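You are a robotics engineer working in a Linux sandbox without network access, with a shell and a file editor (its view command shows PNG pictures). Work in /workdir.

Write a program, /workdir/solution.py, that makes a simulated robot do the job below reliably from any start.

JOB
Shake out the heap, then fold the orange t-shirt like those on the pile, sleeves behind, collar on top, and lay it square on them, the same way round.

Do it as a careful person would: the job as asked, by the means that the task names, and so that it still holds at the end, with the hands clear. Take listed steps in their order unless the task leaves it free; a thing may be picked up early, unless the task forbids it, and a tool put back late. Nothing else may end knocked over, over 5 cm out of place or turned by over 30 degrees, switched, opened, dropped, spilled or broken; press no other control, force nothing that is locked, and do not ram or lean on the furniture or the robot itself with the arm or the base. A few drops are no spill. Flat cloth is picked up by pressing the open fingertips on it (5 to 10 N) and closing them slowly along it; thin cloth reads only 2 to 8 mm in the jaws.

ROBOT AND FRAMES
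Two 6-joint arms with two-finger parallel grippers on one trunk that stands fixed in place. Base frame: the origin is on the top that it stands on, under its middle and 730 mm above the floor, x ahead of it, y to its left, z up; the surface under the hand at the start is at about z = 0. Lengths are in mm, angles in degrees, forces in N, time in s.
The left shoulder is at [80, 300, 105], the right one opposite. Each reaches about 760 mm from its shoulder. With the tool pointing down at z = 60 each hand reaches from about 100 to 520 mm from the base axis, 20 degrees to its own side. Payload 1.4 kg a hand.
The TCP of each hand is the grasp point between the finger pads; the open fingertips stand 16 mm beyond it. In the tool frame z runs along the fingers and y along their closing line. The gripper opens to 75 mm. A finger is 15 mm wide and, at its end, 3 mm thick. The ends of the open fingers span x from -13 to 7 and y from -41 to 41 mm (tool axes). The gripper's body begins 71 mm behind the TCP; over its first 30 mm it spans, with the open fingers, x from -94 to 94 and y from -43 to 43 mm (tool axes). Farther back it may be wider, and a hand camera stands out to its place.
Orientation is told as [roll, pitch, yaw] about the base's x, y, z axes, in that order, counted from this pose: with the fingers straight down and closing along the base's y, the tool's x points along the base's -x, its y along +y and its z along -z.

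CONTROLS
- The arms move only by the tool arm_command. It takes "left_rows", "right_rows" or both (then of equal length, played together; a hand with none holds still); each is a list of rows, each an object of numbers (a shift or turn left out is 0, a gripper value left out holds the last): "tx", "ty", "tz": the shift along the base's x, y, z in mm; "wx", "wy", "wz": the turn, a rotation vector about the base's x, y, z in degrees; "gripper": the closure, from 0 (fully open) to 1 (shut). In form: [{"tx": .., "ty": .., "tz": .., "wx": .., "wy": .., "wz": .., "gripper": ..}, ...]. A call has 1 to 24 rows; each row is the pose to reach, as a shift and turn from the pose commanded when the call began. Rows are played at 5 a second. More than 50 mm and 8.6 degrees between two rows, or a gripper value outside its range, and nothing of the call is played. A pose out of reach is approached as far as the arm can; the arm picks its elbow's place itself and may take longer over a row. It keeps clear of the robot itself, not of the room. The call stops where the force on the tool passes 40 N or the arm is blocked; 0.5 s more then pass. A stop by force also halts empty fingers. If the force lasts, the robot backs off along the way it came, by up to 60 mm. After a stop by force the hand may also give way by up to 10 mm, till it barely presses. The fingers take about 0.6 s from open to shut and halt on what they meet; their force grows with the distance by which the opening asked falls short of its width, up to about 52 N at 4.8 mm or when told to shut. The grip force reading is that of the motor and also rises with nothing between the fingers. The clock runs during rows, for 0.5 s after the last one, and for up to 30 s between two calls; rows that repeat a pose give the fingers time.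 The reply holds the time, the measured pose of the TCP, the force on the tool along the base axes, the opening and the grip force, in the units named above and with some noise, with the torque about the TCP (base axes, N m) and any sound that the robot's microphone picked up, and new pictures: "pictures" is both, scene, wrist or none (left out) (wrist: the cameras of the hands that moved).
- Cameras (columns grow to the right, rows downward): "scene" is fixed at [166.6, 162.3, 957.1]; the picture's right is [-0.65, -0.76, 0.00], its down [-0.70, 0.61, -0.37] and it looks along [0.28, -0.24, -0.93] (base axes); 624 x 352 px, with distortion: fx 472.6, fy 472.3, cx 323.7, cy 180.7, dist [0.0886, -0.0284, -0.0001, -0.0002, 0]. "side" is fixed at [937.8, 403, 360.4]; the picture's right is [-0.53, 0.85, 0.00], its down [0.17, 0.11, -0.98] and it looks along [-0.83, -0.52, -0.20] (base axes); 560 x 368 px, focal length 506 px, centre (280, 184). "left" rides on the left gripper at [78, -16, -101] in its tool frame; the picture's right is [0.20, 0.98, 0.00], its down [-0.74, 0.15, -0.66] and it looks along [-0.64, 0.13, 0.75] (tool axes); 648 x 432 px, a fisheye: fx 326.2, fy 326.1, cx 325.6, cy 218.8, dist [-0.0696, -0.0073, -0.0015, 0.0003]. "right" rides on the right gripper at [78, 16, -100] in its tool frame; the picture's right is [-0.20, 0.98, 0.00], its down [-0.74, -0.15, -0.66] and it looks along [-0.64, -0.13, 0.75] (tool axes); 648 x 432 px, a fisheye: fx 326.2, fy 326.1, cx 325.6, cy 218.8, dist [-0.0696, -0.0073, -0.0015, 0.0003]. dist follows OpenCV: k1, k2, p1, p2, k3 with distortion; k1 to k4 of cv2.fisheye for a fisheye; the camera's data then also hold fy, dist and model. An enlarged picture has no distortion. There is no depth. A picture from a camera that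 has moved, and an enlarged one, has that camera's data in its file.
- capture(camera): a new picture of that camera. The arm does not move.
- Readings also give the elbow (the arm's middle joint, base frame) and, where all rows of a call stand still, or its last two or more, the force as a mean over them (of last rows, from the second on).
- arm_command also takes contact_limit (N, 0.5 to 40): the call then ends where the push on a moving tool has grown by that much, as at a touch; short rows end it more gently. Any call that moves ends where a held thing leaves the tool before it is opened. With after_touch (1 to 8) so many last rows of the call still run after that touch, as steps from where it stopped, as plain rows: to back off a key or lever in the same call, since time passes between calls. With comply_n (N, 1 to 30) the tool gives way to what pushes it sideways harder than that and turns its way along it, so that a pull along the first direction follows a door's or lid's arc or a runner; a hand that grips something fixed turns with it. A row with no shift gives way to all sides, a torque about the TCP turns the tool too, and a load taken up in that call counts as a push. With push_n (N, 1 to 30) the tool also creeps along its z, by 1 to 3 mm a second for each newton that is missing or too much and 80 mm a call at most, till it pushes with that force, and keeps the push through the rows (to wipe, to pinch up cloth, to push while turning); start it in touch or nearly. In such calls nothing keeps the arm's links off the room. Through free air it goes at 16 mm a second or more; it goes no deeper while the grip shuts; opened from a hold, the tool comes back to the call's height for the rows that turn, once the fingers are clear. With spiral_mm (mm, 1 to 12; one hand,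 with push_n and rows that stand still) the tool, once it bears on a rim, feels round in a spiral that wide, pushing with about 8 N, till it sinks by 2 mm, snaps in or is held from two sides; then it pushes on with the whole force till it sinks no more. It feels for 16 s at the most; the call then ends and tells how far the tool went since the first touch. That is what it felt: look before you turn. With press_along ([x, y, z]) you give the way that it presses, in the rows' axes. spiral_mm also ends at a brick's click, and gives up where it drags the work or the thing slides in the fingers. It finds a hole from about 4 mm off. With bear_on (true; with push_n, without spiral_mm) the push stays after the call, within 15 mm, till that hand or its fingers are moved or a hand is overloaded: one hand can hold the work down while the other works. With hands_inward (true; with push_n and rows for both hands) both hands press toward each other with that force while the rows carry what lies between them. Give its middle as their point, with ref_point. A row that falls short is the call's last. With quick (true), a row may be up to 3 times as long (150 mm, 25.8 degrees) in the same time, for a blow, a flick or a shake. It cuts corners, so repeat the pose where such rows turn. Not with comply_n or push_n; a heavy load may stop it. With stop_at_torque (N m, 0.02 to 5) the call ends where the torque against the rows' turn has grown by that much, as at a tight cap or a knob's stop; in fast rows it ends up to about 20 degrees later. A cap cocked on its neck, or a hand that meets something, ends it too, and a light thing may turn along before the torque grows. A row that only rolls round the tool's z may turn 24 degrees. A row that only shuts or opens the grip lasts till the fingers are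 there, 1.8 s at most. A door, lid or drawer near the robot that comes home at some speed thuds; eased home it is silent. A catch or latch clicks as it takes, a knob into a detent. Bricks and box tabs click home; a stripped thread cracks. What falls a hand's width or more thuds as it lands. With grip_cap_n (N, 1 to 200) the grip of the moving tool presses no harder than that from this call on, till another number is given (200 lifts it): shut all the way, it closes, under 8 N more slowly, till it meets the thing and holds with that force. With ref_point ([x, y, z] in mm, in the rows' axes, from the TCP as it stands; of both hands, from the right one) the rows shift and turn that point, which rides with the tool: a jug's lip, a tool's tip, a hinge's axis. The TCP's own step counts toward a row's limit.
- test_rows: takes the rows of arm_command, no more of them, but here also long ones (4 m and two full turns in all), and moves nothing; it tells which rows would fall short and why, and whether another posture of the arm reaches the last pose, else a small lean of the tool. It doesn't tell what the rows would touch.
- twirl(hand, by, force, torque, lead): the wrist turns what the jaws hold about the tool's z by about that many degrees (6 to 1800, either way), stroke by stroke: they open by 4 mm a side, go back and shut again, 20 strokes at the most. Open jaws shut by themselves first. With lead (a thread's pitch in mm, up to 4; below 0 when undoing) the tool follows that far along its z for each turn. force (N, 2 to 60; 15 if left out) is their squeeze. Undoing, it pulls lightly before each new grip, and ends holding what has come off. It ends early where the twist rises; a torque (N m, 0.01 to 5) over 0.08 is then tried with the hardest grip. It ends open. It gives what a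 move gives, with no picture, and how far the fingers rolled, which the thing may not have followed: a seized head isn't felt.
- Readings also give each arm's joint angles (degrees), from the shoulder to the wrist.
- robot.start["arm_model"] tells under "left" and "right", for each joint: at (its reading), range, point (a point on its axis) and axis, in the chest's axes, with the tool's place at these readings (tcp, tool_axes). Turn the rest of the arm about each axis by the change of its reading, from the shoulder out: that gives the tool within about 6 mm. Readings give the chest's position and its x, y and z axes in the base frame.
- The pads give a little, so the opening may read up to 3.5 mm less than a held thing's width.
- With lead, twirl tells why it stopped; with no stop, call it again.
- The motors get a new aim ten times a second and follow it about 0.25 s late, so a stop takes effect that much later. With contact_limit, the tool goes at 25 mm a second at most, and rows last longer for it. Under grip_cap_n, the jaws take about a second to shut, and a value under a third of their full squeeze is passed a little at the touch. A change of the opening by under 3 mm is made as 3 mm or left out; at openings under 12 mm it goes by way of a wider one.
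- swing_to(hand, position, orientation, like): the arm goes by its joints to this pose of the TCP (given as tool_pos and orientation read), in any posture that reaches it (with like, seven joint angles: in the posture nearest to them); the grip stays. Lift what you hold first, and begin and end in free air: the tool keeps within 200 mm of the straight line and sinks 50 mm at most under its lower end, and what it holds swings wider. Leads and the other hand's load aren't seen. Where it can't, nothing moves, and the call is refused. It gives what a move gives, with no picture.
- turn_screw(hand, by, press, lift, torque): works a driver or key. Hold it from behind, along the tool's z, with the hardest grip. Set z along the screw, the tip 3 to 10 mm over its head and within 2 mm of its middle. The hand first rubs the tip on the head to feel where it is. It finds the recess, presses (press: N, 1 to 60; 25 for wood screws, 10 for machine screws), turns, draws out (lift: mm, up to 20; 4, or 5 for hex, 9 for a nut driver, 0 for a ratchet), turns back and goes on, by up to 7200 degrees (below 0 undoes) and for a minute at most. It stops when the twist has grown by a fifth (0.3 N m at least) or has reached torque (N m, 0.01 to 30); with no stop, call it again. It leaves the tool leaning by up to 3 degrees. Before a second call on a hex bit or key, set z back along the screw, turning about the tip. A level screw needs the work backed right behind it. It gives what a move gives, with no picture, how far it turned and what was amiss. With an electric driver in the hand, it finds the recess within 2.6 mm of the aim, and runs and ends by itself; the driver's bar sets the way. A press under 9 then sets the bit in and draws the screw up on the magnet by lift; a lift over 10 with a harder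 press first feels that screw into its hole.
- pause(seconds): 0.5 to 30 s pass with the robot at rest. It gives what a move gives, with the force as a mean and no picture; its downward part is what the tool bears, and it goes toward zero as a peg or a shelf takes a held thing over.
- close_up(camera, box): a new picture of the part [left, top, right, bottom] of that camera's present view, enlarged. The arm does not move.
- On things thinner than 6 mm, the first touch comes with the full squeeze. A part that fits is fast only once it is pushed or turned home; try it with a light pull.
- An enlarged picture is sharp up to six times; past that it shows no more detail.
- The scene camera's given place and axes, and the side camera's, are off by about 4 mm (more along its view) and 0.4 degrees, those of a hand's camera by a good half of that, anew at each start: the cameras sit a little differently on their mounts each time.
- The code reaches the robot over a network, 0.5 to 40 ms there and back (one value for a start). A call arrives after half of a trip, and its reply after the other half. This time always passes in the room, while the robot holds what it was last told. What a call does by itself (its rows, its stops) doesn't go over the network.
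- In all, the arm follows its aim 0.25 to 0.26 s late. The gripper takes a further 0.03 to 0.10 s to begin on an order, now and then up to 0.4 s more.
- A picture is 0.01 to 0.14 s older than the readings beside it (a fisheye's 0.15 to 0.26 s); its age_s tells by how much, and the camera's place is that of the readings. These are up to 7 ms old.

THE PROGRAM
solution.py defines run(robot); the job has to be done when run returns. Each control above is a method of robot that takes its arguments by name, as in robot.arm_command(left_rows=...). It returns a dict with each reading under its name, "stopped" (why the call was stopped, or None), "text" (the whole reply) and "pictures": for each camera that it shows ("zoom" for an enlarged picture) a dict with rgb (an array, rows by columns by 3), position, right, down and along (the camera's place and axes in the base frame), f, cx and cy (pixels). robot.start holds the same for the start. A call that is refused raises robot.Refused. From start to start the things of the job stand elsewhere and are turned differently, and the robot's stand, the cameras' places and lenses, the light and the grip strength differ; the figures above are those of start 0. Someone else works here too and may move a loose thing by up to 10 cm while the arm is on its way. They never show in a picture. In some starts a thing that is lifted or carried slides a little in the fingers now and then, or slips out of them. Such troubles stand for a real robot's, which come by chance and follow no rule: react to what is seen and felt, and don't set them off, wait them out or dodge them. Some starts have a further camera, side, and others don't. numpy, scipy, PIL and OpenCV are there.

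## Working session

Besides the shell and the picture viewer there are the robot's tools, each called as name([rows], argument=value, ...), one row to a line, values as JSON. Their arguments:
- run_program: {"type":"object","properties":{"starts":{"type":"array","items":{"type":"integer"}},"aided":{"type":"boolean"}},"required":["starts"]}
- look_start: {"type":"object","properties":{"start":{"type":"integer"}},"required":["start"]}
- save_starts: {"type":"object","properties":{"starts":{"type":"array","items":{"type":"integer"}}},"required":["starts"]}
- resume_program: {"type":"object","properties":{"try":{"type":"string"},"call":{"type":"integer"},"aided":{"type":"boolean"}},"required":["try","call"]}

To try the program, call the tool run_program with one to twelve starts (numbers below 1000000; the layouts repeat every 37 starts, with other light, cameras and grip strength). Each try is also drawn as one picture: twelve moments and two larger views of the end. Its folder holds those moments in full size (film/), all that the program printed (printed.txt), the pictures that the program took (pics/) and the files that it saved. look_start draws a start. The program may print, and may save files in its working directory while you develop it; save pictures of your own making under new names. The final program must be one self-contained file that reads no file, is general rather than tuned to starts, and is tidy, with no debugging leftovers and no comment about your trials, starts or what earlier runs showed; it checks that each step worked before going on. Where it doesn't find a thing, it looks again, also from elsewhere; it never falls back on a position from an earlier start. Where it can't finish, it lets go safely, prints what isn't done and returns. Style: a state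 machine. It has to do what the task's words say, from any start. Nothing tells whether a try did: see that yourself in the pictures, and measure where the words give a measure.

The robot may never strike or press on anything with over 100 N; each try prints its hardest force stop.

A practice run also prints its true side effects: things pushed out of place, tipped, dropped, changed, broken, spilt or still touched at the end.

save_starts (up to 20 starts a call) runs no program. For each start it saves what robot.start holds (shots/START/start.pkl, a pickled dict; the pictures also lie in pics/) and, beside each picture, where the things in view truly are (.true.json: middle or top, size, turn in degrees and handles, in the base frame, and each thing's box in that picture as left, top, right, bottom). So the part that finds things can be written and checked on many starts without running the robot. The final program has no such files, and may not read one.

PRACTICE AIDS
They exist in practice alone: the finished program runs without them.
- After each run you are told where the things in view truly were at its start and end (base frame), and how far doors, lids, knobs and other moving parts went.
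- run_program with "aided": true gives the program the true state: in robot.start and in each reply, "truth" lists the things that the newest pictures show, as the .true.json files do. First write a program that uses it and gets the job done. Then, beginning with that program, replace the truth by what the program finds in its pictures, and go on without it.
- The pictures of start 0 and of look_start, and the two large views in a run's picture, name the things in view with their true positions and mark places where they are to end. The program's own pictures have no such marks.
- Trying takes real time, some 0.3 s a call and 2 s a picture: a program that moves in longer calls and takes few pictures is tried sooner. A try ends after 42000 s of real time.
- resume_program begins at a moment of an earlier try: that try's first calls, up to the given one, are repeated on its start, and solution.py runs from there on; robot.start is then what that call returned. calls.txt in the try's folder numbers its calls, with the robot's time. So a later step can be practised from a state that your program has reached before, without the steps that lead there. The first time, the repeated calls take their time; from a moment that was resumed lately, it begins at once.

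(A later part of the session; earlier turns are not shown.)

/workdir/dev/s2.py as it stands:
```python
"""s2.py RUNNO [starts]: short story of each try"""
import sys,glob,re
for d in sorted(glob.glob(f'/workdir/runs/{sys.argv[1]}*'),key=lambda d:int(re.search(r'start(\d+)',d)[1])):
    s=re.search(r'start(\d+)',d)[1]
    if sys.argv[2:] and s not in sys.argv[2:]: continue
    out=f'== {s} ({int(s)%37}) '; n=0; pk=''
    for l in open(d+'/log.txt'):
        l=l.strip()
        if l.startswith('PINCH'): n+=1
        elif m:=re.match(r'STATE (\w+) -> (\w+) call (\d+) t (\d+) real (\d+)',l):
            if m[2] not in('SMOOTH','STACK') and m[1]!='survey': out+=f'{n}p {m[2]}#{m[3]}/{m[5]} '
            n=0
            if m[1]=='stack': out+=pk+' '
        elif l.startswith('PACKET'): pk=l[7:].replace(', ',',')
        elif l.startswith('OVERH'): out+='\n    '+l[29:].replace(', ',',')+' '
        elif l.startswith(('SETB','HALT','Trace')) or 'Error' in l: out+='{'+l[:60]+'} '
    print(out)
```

run_program(starts=[226,228,239,247,252,254,222,229,231,232,244,255], aided=true)

```text
start 226: the program ran to its end; ended at 1046 s after 627 calls; force stops 0; side effects: none; picture: runs/095_start226/film.png
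truly, at the start (base frame, mm): orange t-shirt middle [255.0, 156.0, 32.0], its own corners (two of the hem, then the upper outer ends) [[212.0, 168.0, 2.0], [274.0, 172.0, 1.0], [353.0, 175.0, 1.0], [231.0, 95.0, 1.0]], the middle of its top edge [286.0, 172.0, 51.0], 19% lying open; small wash basket middle [625.0, -77.0, 33.0], turned 165.0 degrees
truly, at the end (base frame, mm): orange t-shirt middle [-121.0, 279.0, 65.0], its own corners (two of the hem, then the upper outer ends) [[-108.0, 215.0, 56.0], [-138.0, 220.0, 52.0], [-81.0, 255.0, 77.0], [-126.0, 264.0, 75.0]], the middle of its top edge [-110.0, 166.0, 51.0], 30% lying open; folded blue t-shirt middle [-106.0, 255.0, 39.0], turned -175.0 degrees; folded white t-shirt middle [-112.0, 252.0, 18.0], turned -178.0 degrees; linen board middle [-123.0, 260.0, 4.0], turned -179.0 degrees

start 228: the program ran to its end; ended at 849 s after 450 calls; force stops 0; side effects: none; picture: runs/095_start228/film.png
truly, at the start (base frame, mm): orange t-shirt middle [189.0, -123.0, 31.0], its own corners (two of the hem, then the upper outer ends) [[122.0, -125.0, 2.0], [177.0, -120.0, 2.0], [223.0, -217.0, 1.0], [133.0, -47.0, 1.0]], the middle of its top edge [292.0, -132.0, 2.0], 21% lying open; small wash basket middle [439.0, 245.0, 33.0], turned -86.0 degrees; folded blue t-shirt middle [125.0, -533.0, 39.0], turned -98.0 degrees; folded white t-shirt middle [122.0, -546.0, 18.0], turned -101.0 degrees; linen board middle [123.0, -537.0, 4.0], turned -99.0 degrees
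truly, at the end (base frame, mm): orange t-shirt middle [385.0, -119.0, 12.0], its own corners (two of the hem, then the upper outer ends) [[227.0, -177.0, 13.0], [202.0, -105.0, 5.0], [454.0, -19.0, 1.0], [518.0, -127.0, 53.0]], the middle of its top edge [535.0, -56.0, 4.0], 60% lying open; linen board middle [123.0, -538.0, 4.0], turned -99.0 degrees; folded blue t-shirt middle [113.0, -563.0, 39.0], turned -103.0 degrees; folded white t-shirt middle [110.0, -572.0, 18.0], turned -105.0 degrees; small wash basket middle [439.0, 245.0, 33.0], turned -86.0 degrees

start 239: the program ran to its end; ended at 841 s after 469 calls; force stops 0; side effects: none; picture: runs/095_start239/film.png
truly, at the start (base frame, mm): orange t-shirt middle [201.0, -147.0, 31.0], its own corners (two of the hem, then the upper outer ends) [[267.0, -138.0, 2.0], [212.0, -148.0, 2.0], [157.0, -56.0, 1.0], [264.0, -216.0, 1.0]], the middle of its top edge [97.0, -148.0, 2.0], 21% lying open; small wash basket middle [420.0, 282.0, 33.0], turned -89.0 degrees; folded blue t-shirt middle [200.0, -555.0, 39.0], turned -91.0 degrees; folded white t-shirt middle [198.0, -569.0, 18.0], turned -94.0 degrees; linen board middle [198.0, -560.0, 4.0], turned -93.0 degrees
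truly, at the end (base frame, mm): orange t-shirt middle [161.0, -550.0, 65.0], its own corners (two of the hem, then the upper outer ends) [[237.0, -582.0, 61.0], [225.0, -591.0, 55.0], [206.0, -485.0, 84.0], [191.0, -592.0, 64.0]], the middle of its top edge [269.0, -510.0, 51.0], 27% lying open; folded blue t-shirt middle [199.0, -555.0, 39.0], turned -91.0 degrees; folded white t-shirt middle [198.0, -569.0, 18.0], turned -94.0 degrees; linen board middle [198.0, -560.0, 4.0], turned -93.0 degrees

start 247: the program ran to its end; ended at 475 s after 275 calls; force stops 0; side effects: none; picture: runs/095_start247/film.png
truly, at the start (base frame, mm): orange t-shirt middle [205.0, 390.0, 32.0], its own corners (two of the hem, then the upper outer ends) [[163.0, 374.0, 2.0], [211.0, 414.0, 1.0], [272.0, 464.0, 1.0], [223.0, 327.0, 1.0]], the middle of its top edge [220.0, 422.0, 51.0], 19% lying open; small wash basket middle [635.0, 477.0, 33.0], turned -143.0 degrees
truly, at the end (base frame, mm): orange t-shirt middle [-163.0, 180.0, 67.0], its own corners (two of the hem, then the upper outer ends) [[-83.0, 183.0, 59.0], [-130.0, 135.0, 51.0], [-112.0, 219.0, 75.0], [-128.0, 174.0, 64.0]], the middle of its top edge [-71.0, 119.0, 51.0], 26% lying open
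Looking again, because a hand is empty.

start 252: the program ran to its end; ended at 863 s after 458 calls; force stops 0; side effects: none; picture: runs/095_start252/film.png
truly, at the start (base frame, mm): orange t-shirt middle [202.0, 360.0, 32.0], its own corners (two of the hem, then the upper outer ends) [[161.0, 342.0, 2.0], [207.0, 384.0, 1.0], [266.0, 436.0, 1.0], [222.0, 297.0, 1.0]], the middle of its top edge [216.0, 392.0, 51.0], 19% lying open; small wash basket middle [621.0, 464.0, 33.0], turned -152.0 degrees
truly, at the end (base frame, mm): orange t-shirt middle [-197.0, 173.0, 63.0], its own corners (two of the hem, then the upper outer ends) [[-180.0, 133.0, 77.0], [-171.0, 94.0, 63.0], [-195.0, 159.0, 77.0], [-168.0, 174.0, 77.0]], the middle of its top edge [-105.0, 103.0, 51.0], 31% lying open
Looking again, because the shirt clings to a finger.

start 254: the program ran to its end; ended at 571 s after 311 calls; force stops 0; side effects: none; picture: runs/095_start254/film.png
truly, at the start (base frame, mm): orange t-shirt middle [226.0, 146.0, 32.0], its own corners (two of the hem, then the upper outer ends) [[251.0, 109.0, 2.0], [201.0, 147.0, 1.0], [140.0, 196.0, 1.0], [284.0, 177.0, 1.0]], the middle of its top edge [192.0, 154.0, 51.0], 20% lying open; small wash basket middle [344.0, -269.0, 33.0], turned 146.0 degrees; boiling rack middle [274.0, -378.0, -136.0], turned 141.0 degrees; mould timber board middle [467.0, -142.0, -192.0], turned 141.0 degrees; filter spares board middle [341.0, 58.0, -191.0], turned 141.0 degrees
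truly, at the end (base frame, mm): orange t-shirt middle [-56.0, 505.0, 65.0], its own corners (two of the hem, then the upper outer ends) [[-97.0, 482.0, 56.0], [-130.0, 511.0, 57.0], [-68.0, 472.0, 75.0], [27.0, 482.0, 51.0]], the middle of its top edge [-81.0, 389.0, 51.0], 31% lying open; folded blue t-shirt middle [-63.0, 476.0, 39.0], turned 147.0 degrees; folded white t-shirt middle [-68.0, 477.0, 18.0], turned 145.0 degrees; linen board middle [-67.0, 480.0, 4.0], turned 146.0 degrees; small wash basket middle [344.0, -269.0, 33.0], turned 146.0 degrees

start 222: the program ran to its end; ended at 609 s after 337 calls; force stops 0; side effects: none; picture: runs/095_start222/film.png
truly, at the start (base frame, mm): orange t-shirt middle [396.0, -240.0, 32.0], its own corners (two of the hem, then the upper outer ends) [[386.0, -284.0, 2.0], [380.0, -221.0, 1.0], [374.0, -143.0, 1.0], [458.0, -262.0, 1.0]], the middle of its top edge [379.0, -210.0, 51.0], 20% lying open; folded blue t-shirt middle [431.0, 169.0, 39.0], turned 108.0 degrees; folded white t-shirt middle [429.0, 171.0, 18.0], turned 105.0 degrees; linen board middle [431.0, 175.0, 4.0], turned 107.0 degrees; small wash basket middle [172.0, -657.0, 33.0], turned 94.0 degrees
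truly, at the end (base frame, mm): orange t-shirt middle [448.0, 175.0, 64.0], its own corners (two of the hem, then the upper outer ends) [[375.0, 150.0, 56.0], [368.0, 185.0, 57.0], [434.0, 152.0, 70.0], [428.0, 149.0, 64.0]], the middle of its top edge [337.0, 146.0, 51.0], 29% lying open; folded blue t-shirt middle [431.0, 169.0, 39.0], turned 108.0 degrees; folded white t-shirt middle [429.0, 171.0, 18.0], turned 105.0 degrees; linen board middle [431.0, 175.0, 4.0], turned 107.0 degrees
Looking again, because a hand has not caught all layers.

start 229: the program ran to its end; ended at 611 s after 344 calls; force stops 0; side effects: none; picture: runs/095_start229/film.png
truly, at the start (base frame, mm): orange t-shirt middle [300.0, -231.0, 32.0], its own corners (two of the hem, then the upper outer ends) [[285.0, -273.0, 2.0], [286.0, -210.0, 1.0], [289.0, -132.0, 1.0], [360.0, -259.0, 1.0]], the middle of its top edge [287.0, -198.0, 51.0], 20% lying open; folded blue t-shirt middle [372.0, 154.0, 39.0], turned 90.0 degrees; folded white t-shirt middle [371.0, 161.0, 18.0], turned 88.0 degrees; linen board middle [373.0, 159.0, 4.0], turned 89.0 degrees
truly, at the end (base frame, mm): orange t-shirt middle [390.0, 161.0, 64.0], its own corners (two of the hem, then the upper outer ends) [[313.0, 148.0, 54.0], [353.0, 187.0, 57.0], [322.0, 180.0, 63.0], [366.0, 149.0, 57.0]], the middle of its top edge [272.0, 146.0, 52.0], 27% lying open; small wash basket middle [42.0, -574.0, 33.0], turned 64.0 degrees
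Looking again, because the shirt clings to a finger.

start 231: the program ran to its end; ended at 394 s after 240 calls; force stops 0; side effects: none; picture: runs/095_start231/film.png
truly, at the start (base frame, mm): orange t-shirt middle [333.0, -190.0, 32.0], its own corners (two of the hem, then the upper outer ends) [[322.0, -234.0, 2.0], [317.0, -171.0, 1.0], [311.0, -93.0, 1.0], [395.0, -212.0, 1.0]], the middle of its top edge [316.0, -160.0, 51.0], 20% lying open; folded blue t-shirt middle [343.0, 277.0, 39.0], turned 90.0 degrees; folded white t-shirt middle [344.0, 289.0, 18.0], turned 87.0 degrees; linen board middle [344.0, 282.0, 4.0], turned 88.0 degrees; small wash basket middle [63.0, -572.0, 33.0], turned 80.0 degrees
truly, at the end (base frame, mm): orange t-shirt middle [360.0, 274.0, 64.0], its own corners (two of the hem, then the upper outer ends) [[280.0, 276.0, 62.0], [350.0, 309.0, 56.0], [318.0, 267.0, 68.0], [361.0, 187.0, 58.0]], the middle of its top edge [239.0, 267.0, 51.0], 30% lying open; small wash basket middle [63.0, -572.0, 33.0], turned 80.0 degrees; folded blue t-shirt middle [343.0, 277.0, 39.0], turned 90.0 degrees

start 232: the program ran to its end; ended at 1003 s after 534 calls; force stops 0; side effects: none; picture: runs/095_start232/film.png
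truly, at the start (base frame, mm): orange t-shirt middle [420.0, -312.0, 31.0], its own corners (two of the hem, then the upper outer ends) [[487.0, -319.0, 2.0], [431.0, -316.0, 2.0], [398.0, -214.0, 1.0], [466.0, -394.0, 1.0]], the middle of its top edge [319.0, -290.0, 2.0], 21% lying open; folded blue t-shirt middle [520.0, 101.0, 39.0], turned 93.0 degrees; folded white t-shirt middle [519.0, 104.0, 18.0], turned 90.0 degrees; linen board middle [521.0, 106.0, 4.0], turned 92.0 degrees
truly, at the end (base frame, mm): orange t-shirt middle [538.0, 97.0, 66.0], its own corners (two of the hem, then the upper outer ends) [[475.0, 70.0, 53.0], [492.0, 145.0, 67.0], [506.0, 98.0, 62.0], [543.0, 33.0, 65.0]], the middle of its top edge [442.0, 60.0, 51.0], 29% lying open; folded blue t-shirt middle [523.0, 103.0, 39.0], turned 93.0 degrees; folded white t-shirt middle [521.0, 105.0, 18.0], turned 90.0 degrees; linen board middle [524.0, 108.0, 4.0], turned 92.0 degrees

start 244: the program ran to its end; ended at 901 s after 476 calls; force stops 0; side effects: none; picture: runs/095_start244/film.png
truly, at the start (base frame, mm): orange t-shirt middle [323.0, -270.0, 32.0], its own corners (two of the hem, then the upper outer ends) [[337.0, -228.0, 2.0], [337.0, -291.0, 1.0], [334.0, -369.0, 1.0], [263.0, -242.0, 1.0]], the middle of its top edge [336.0, -302.0, 51.0], 19% lying open; folded blue t-shirt middle [405.0, 89.0, 39.0], turned 59.0 degrees; folded white t-shirt middle [412.0, 91.0, 18.0], turned 56.0 degrees; linen board middle [409.0, 93.0, 4.0], turned 57.0 degrees
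truly, at the end (base frame, mm): orange t-shirt middle [309.0, -298.0, 15.0], its own corners (two of the hem, then the upper outer ends) [[263.0, -307.0, 23.0], [279.0, -307.0, 9.0], [299.0, -297.0, 23.0], [292.0, -304.0, 10.0]], the middle of its top edge [198.0, -340.0, 2.0], 28% lying open; small wash basket middle [85.0, -675.0, 33.0], turned 91.0 degrees
Looking again, because a hand is empty.
Looking again, because a hand has not caught all layers.

start 255: the program ran to its end; ended at 416 s after 253 calls; force stops 0; side effects: none; picture: runs/095_start255/film.png
truly, at the start (base frame, mm): orange t-shirt middle [443.0, -292.0, 32.0], its own corners (two of the hem, then the upper outer ends) [[457.0, -249.0, 2.0], [457.0, -312.0, 1.0], [454.0, -390.0, 1.0], [383.0, -264.0, 1.0]], the middle of its top edge [456.0, -324.0, 51.0], 19% lying open; folded blue t-shirt middle [515.0, 145.0, 39.0], turned 77.0 degrees; folded white t-shirt middle [519.0, 157.0, 18.0], turned 75.0 degrees; linen board middle [517.0, 150.0, 4.0], turned 76.0 degrees; soap mould base middle [413.0, 179.0, -153.0], turned 87.0 degrees; cross divider middle [523.0, -160.0, -159.0], turned 87.0 degrees; clogged disc pack middle [460.0, -452.0, -181.0], turned 87.0 degrees; filter spares board middle [460.0, -452.0, -191.0], turned 87.0 degrees; mould divider board middle [401.0, -105.0, -189.0], turned 87.0 degrees; grooved mould side middle [380.0, -565.0, -167.0], turned 177.0 degrees; grooved mould side middle [378.0, -620.0, -167.0], turned 177.0 degrees
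truly, at the end (base frame, mm): orange t-shirt middle [517.0, 128.0, 66.0], its own corners (two of the hem, then the upper outer ends) [[450.0, 116.0, 56.0], [467.0, 171.0, 58.0], [481.0, 124.0, 69.0], [480.0, 119.0, 63.0]], the middle of its top edge [408.0, 146.0, 51.0], 27% lying open; small wash basket middle [183.0, -701.0, 33.0], turned 88.0 degrees
```

```bash
cd /workdir; python3 dev/s2.py 095
```

```text
== 222 (0) 7p FOLD_SIDES#201/2517 4p FOLD_IN_HALF#248/2857 {SETBACK stack a hand has not caught all layers} [439,-247] 195.7 [217,203] short -3 fill 0.92 1p SQUARE_UP#326/3628 [437,-309] 160.9 [217,205] short -1 fill 0.93 
    [-4,10,-7,18] b [1,2,8,8] skew 1 fill 0.88 collar 13 3.5 sh 4 cr 0.11 flaw 1.13 True 88.0 0p SHAKE_OUT#335/3638 {HALT checked} 
== 226 (4) 1p SURVEY#104/818 3p SURVEY#243/1941 3p FOLD_SIDES#373/2742 4p FOLD_IN_HALF#418/3115 0p SHAKE_OUT#440/3480 [288,200] 141.7 [240,216] short 6 fill 0.72 4p FOLD_SIDES#506/4451 4p FOLD_IN_HALF#553/5029 1p SQUARE_UP#586/5494 [296,168] 129.0 [232,209] short 10 fill 0.89 
    [4,33,-14,10] b [11,5,15,13] skew -4 fill 0.74 collar 24 6.1 sh 37 cr 0.10 flaw 1.73 True 99.0 
    [-14,5,9,26] b [1,2,7,2] skew -2 fill 0.88 collar 9 2.0 sh 17 cr 0.11 flaw 1.25 True 96.0 
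    [8,12,-2,12] b [2,1,8,1] skew 1 fill 0.89 collar 6 2.3 sh 13 cr 0.11 flaw 0.98 True 91.0 2p SHAKE_OUT#625/5762 {HALT checked} 
== 228 (6) 5p FOLD_SIDES#166/1795 4p FOLD_IN_HALF#215/2186 1p SQUARE_UP#251/2877 [410,-177] 214.1 [223,194] short 6 fill 0.95 
    [0,43,-8,-24] b [11,7,9,4] skew -0 fill 0.81 collar 5 3.7 sh 19 cr 0.08 flaw 1.72 True 97.0 
    [2,33,-6,19] b [18,4,11,4] skew 2 fill 0.77 collar -9 2.3 sh 30 cr 0.13 flaw 2.08 False 99.0 1p SHAKE_OUT#271/3065 {HALT time} 
== 229 (7) {SETBACK spread_by_tips the shirt clings to a finger} {SETBACK shake_out the shirt clings to a finger} 10p FOLD_SIDES#256/3136 4p FOLD_IN_HALF#298/3464 1p SQUARE_UP#332/3962 [316,-159] 216.1 [222,188] short 8 fill 0.88 
    [10,8,7,-10] b [1,3,11,3] skew 2 fill 0.87 collar -8 2.7 sh -1 cr 0.19 flaw 0.79 True 96.0 0p DONE#341/3973 
== 231 (9) 3p FOLD_SIDES#139/1413 4p FOLD_IN_HALF#179/1866 1p SQUARE_UP#212/2489 [365,-67] 171.4 [222,197] short -9 fill 0.94 
    [0,16,0,6] b [0,5,4,7] skew -2 fill 0.87 collar 9 6.3 sh -10 cr 0.19 flaw 0.89 True 94.0 
    [0,10,2,12] b [2,3,2,4] skew -4 fill 0.89 collar -1 5.3 sh -12 cr 0.12 flaw 0.89 True 92.0 1p DONE#236/2663 
== 232 (10) 2p FOLD_SIDES#124/1012 4p FOLD_IN_HALF#169/1438 0p SHAKE_OUT#212/1819 [287,-225] 287.3 [301,239] short 39 fill 0.68 6p FOLD_SIDES#312/3459 4p FOLD_IN_HALF#363/3785 [401,-330] 220.0 [225,198] short -1 fill 0.92 [401,-297] 217.6 [224,195] short 1 fill 0.92 1p SQUARE_UP#432/4779 [359,-298] 217.0 [225,197] short 2 fill 0.91 
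    [-8,17,7,20] b [4,22,8,3] skew 7 fill 0.77 collar -12 4.9 sh -2 cr 0.14 flaw 1.49 True 108.0 
    [-10,24,2,12] b [1,14,8,3] skew 5 fill 0.83 collar 2 3.1 sh 4 cr 0.13 flaw 1.43 True 96.0 
    [7,17,0,11] b [1,7,9,4] skew 8 fill 0.80 collar 10 3.6 sh -4 cr 0.15 flaw 1.10 True 94.0 
    [0,15,-4,29] b [2,12,12,6] skew 8 fill 0.77 collar -14 2.1 sh 0 cr 0.14 flaw 1.73 True 103.0 
    [-1,21,3,15] b [3,3,13,5] skew 7 fill 0.81 collar 5 2.0 sh 9 cr 0.13 flaw 1.45 True 104.0 
    [7,29,3,14] b [1,7,15,4] skew 5 fill 0.80 collar 5 2.2 sh -1 cr 0.13 flaw 1.71 True 102.0 
    [-4,16,-10,43] b [1,10,13,5] skew 8 fill 0.78 collar -17 2.2 sh -2 cr 0.19 flaw 2.39 False 104.0 6p SHAKE_OUT#532/5722 {HALT checked} 
== 239 (17) 2p FOLD_SIDES#126/974 4p FOLD_IN_HALF#174/1392 1p SQUARE_UP#213/2072 [438,-144] 210.9 [225,203] short -5 fill 0.93 
    [-4,20,-3,11] b [10,4,8,1] skew -1 fill 0.84 collar -2 4.1 sh 10 cr 0.12 flaw 1.22 True 95.0 
    [8,17,-8,11] b [6,3,6,2] skew -1 fill 0.86 collar -2 5.6 sh -10 cr 0.13 flaw 1.11 True 92.0 1p SHAKE_OUT#235/2251 4p FOLD_SIDES#309/3429 4p FOLD_IN_HALF#358/3747 [348,-43] 266.7 [232,168] short -5 fill 0.92 1p SQUARE_UP#418/4631 [396,-58] 240.1 [234,168] short -2 fill 0.91 
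    [-12,26,4,-27] b [5,5,8,6] skew -3 fill 0.83 collar -7 4.9 sh -8 cr 0.12 flaw 1.10 True 107.0 
    [-10,26,2,0] b [9,6,10,4] skew 3 fill 0.79 collar -26 5.4 sh -0 cr 0.14 flaw 1.05 True 109.0 
    [11,18,-9,4] b [16,3,11,3] skew 0 fill 0.74 collar -36 4.6 sh 5 cr 0.22 flaw 1.45 True 100.0 
    [29,21,-19,11] b [9,9,10,3] skew 2 fill 0.75 collar -36 5.7 sh -8 cr 0.17 flaw 1.45 True 93.0 3p SHAKE_OUT#467/5256 {HALT checked} 
== 244 (22) 4p FOLD_SIDES#153/1613 4p FOLD_IN_HALF#201/2067 0p SHAKE_OUT#225/2423 [287,-294] 204.6 [186,198] short 30 fill 0.90 10p FOLD_SIDES#385/5311 {SETBACK fold_sides a hand is empty} 5p FOLD_IN_HALF#443/5586 {SETBACK stack a hand has not caught all layers} {HALT time} 
== 247 (25) 4p FOLD_SIDES#149/1748 {SETBACK fold_sides a hand is empty} 5p FOLD_IN_HALF#205/2226 1p SQUARE_UP#238/2903 [375,107] 133.8 [222,176] short 8 fill 0.92 
    [-1,28,-15,-23] b [6,5,4,7] skew 4 fill 0.84 collar 4 4.9 sh 28 cr 0.08 flaw 1.14 True 100.0 
    [-5,-10,-9,17] b [5,9,11,4] skew 3 fill 0.83 collar -6 3.9 sh 15 cr 0.09 flaw 0.87 True 92.0 
    [-12,18,4,-13] b [2,4,7,4] skew -0 fill 0.88 collar 8 2.1 sh 16 cr 0.11 flaw 0.73 True 96.0 2p DONE#272/3422 
== 252 (30) {SETBACK spread_by_hem the shirt clings to a finger} {SETBACK turn_face_down the shirt clings to a finger} {SETBACK shake_out the shirt clings to a finger} 3p FOLD_SIDES#143/1414 4p FOLD_IN_HALF#187/1801 0p SHAKE_OUT#209/2042 [363,65] 136.5 [223,227] short -1 fill 0.86 8p FOLD_SIDES#338/4075 4p FOLD_IN_HALF#384/4343 1p SQUARE_UP#418/5183 [408,96] 142.7 [223,205] short -3 fill 0.90 
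    [4,29,-3,5] b [11,4,11,3] skew -2 fill 0.81 collar 9 2.8 sh 7 cr 0.13 flaw 1.36 True 94.0 
    [7,29,-9,19] b [15,6,4,2] skew -1 fill 0.83 collar 4 2.7 sh 12 cr 0.13 flaw 1.94 True 92.0 
    [11,23,-25,21] b [3,3,2,1] skew 0 fill 0.88 collar 14 6.4 sh -9 cr 0.26 flaw 1.75 True 88.0 2p SHAKE_OUT#456/5465 {HALT checked} 
== 254 (32) 4p FOLD_SIDES#160/1747 4p FOLD_IN_HALF#204/2177 [274,88] 199.3 [235,185] short -1 fill 0.93 1p SQUARE_UP#252/3156 [312,68] 165.6 [227,189] short 2 fill 0.93 
    [-10,48,4,-42] b [2,15,7,4] skew 4 fill 0.81 collar -10 3.7 sh 11 cr 0.09 flaw 1.93 True 99.0 
    [-7,25,1,23] b [5,4,13,2] skew 8 fill 0.78 collar -32 2.8 sh 12 cr 0.23 flaw 1.92 True 122.0 
    [9,25,-7,19] b [2,6,11,3] skew 6 fill 0.81 collar -21 4.4 sh 2 cr 0.31 flaw 1.76 True 94.0 
    [5,17,-11,30] b [1,1,11,6] skew 5 fill 0.81 collar -26 4.5 sh 9 cr 0.30 flaw 1.89 True 97.0 
    [7,23,-6,20] b [2,5,15,3] skew 3 fill 0.82 collar -19 2.3 sh 9 cr 0.15 flaw 1.72 True 99.0 4p SHAKE_OUT#309/3799 {HALT checked} 
== 255 (33) 4p FOLD_SIDES#160/1593 4p FOLD_IN_HALF#207/1997 1p SQUARE_UP#240/2613 [458,-245] 204.3 [230,195] short -5 fill 0.94 
    [-15,-12,7,19] b [1,2,7,3] skew 0 fill 0.91 collar -3 4.0 sh -2 cr 0.11 flaw 0.77 True 96.0 0p DONE#250/2626 
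```

```bash
cd /workdir; ls; ls dev; wc -l dev/src/*.py; ls -d runs/* 2>/dev/null | tail -20
```

```text
dev
log.txt
pics
runs
shots
solution.py
start0
ba.py
ba16.pkl
ba2.py
ba28.pkl
ba31.pkl
ba8.pkl
balls.pkl
build.py
cal12.pkl
cal20.pkl
cal25.pkl
cal3.pkl
cal31.pkl
cal33.pkl
cal4.pkl
cal6.pkl
cam.py
cf0.py
cf1.py
cf2.py
cf3.py
col.py
coll.pkl
coll2.pkl
e1.py
e2.py
e3.py
e4.py
e5.py
e6.py
ed.py
f1.py
f2.py
f3.py
f4.py
f5.py
fake.py
fin.py
fl.py
g1.py
g2.py
g3.py
g4.py
g5.py
g6.py
gl.py
h1.py
h2.py
h3.py
hook.py
hv.py
k1.py
kin0.py
last.py
last.sh
ld.py
lib0.py
look.py
look2.py
m.png
m0.png
m0.py
m1.png
m1.py
m12.png
m2.py
m24.png
m3.py
m36.png
m4.py
m5.py
m6.py
mk.py
mont.py
mont2.py
pk.py
pool.pkl
pool.py
pool2.pkl
r.sh
rows.py
s2.py
sh.sh
src
src_v1
src_v10
src_v11
src_v12
src_v2
src_v3
src_v4
src_v5
src_v6
src_v7
src_v8
src_v9
sum.py
surv.py
survey.txt
t.py
t1.py
t10.py
t11.py
t12.py
t13.py
t14.py
t15.py
t16.py
t17.py
t18.py
t19.py
t2.py
t20.py
t21.py
t22.py
t23.py
t24.py
t25.py
t26.py
t27.py
t28.py
t29.py
t3.py
t30.py
t31.py
t32.py
t33.py
t34.py
t35.py
t36.py
t37.py
t38.py
t39.py
t4.py
t40.py
t41.py
t42.py
t43.py
t44.py
t45.py
t46.py
t47.py
t48.py
t49.py
t5.py
t50.py
t51.py
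t52.py
t53.py
t54.py
t6.py
t7.py
t8.py
t9.py
tcal.py
tfake.py
trace.py
tres.py
x0.py
x1.py
x2.py
  209 dev/src/a_kin.py
  151 dev/src/b_cam.py
  156 dev/src/c_rig.py
  164 dev/src/d_look.py
  263 dev/src/e_hold.py
  171 dev/src/f_spread.py
  310 dev/src/g_shirt.py
  149 dev/src/h_fold.py
  308 dev/src/j_job.py
 1881 total
runs/089_start215
runs/089_start217
runs/089_start218
runs/090_start148
runs/091_start148
runs/092_start148
runs/093_start148
runs/094_start148
runs/095_start222
runs/095_start226
runs/095_start228
runs/095_start229
runs/095_start231
runs/095_start232
runs/095_start239
runs/095_start244
runs/095_start247
runs/095_start252
runs/095_start254
runs/095_start255
```

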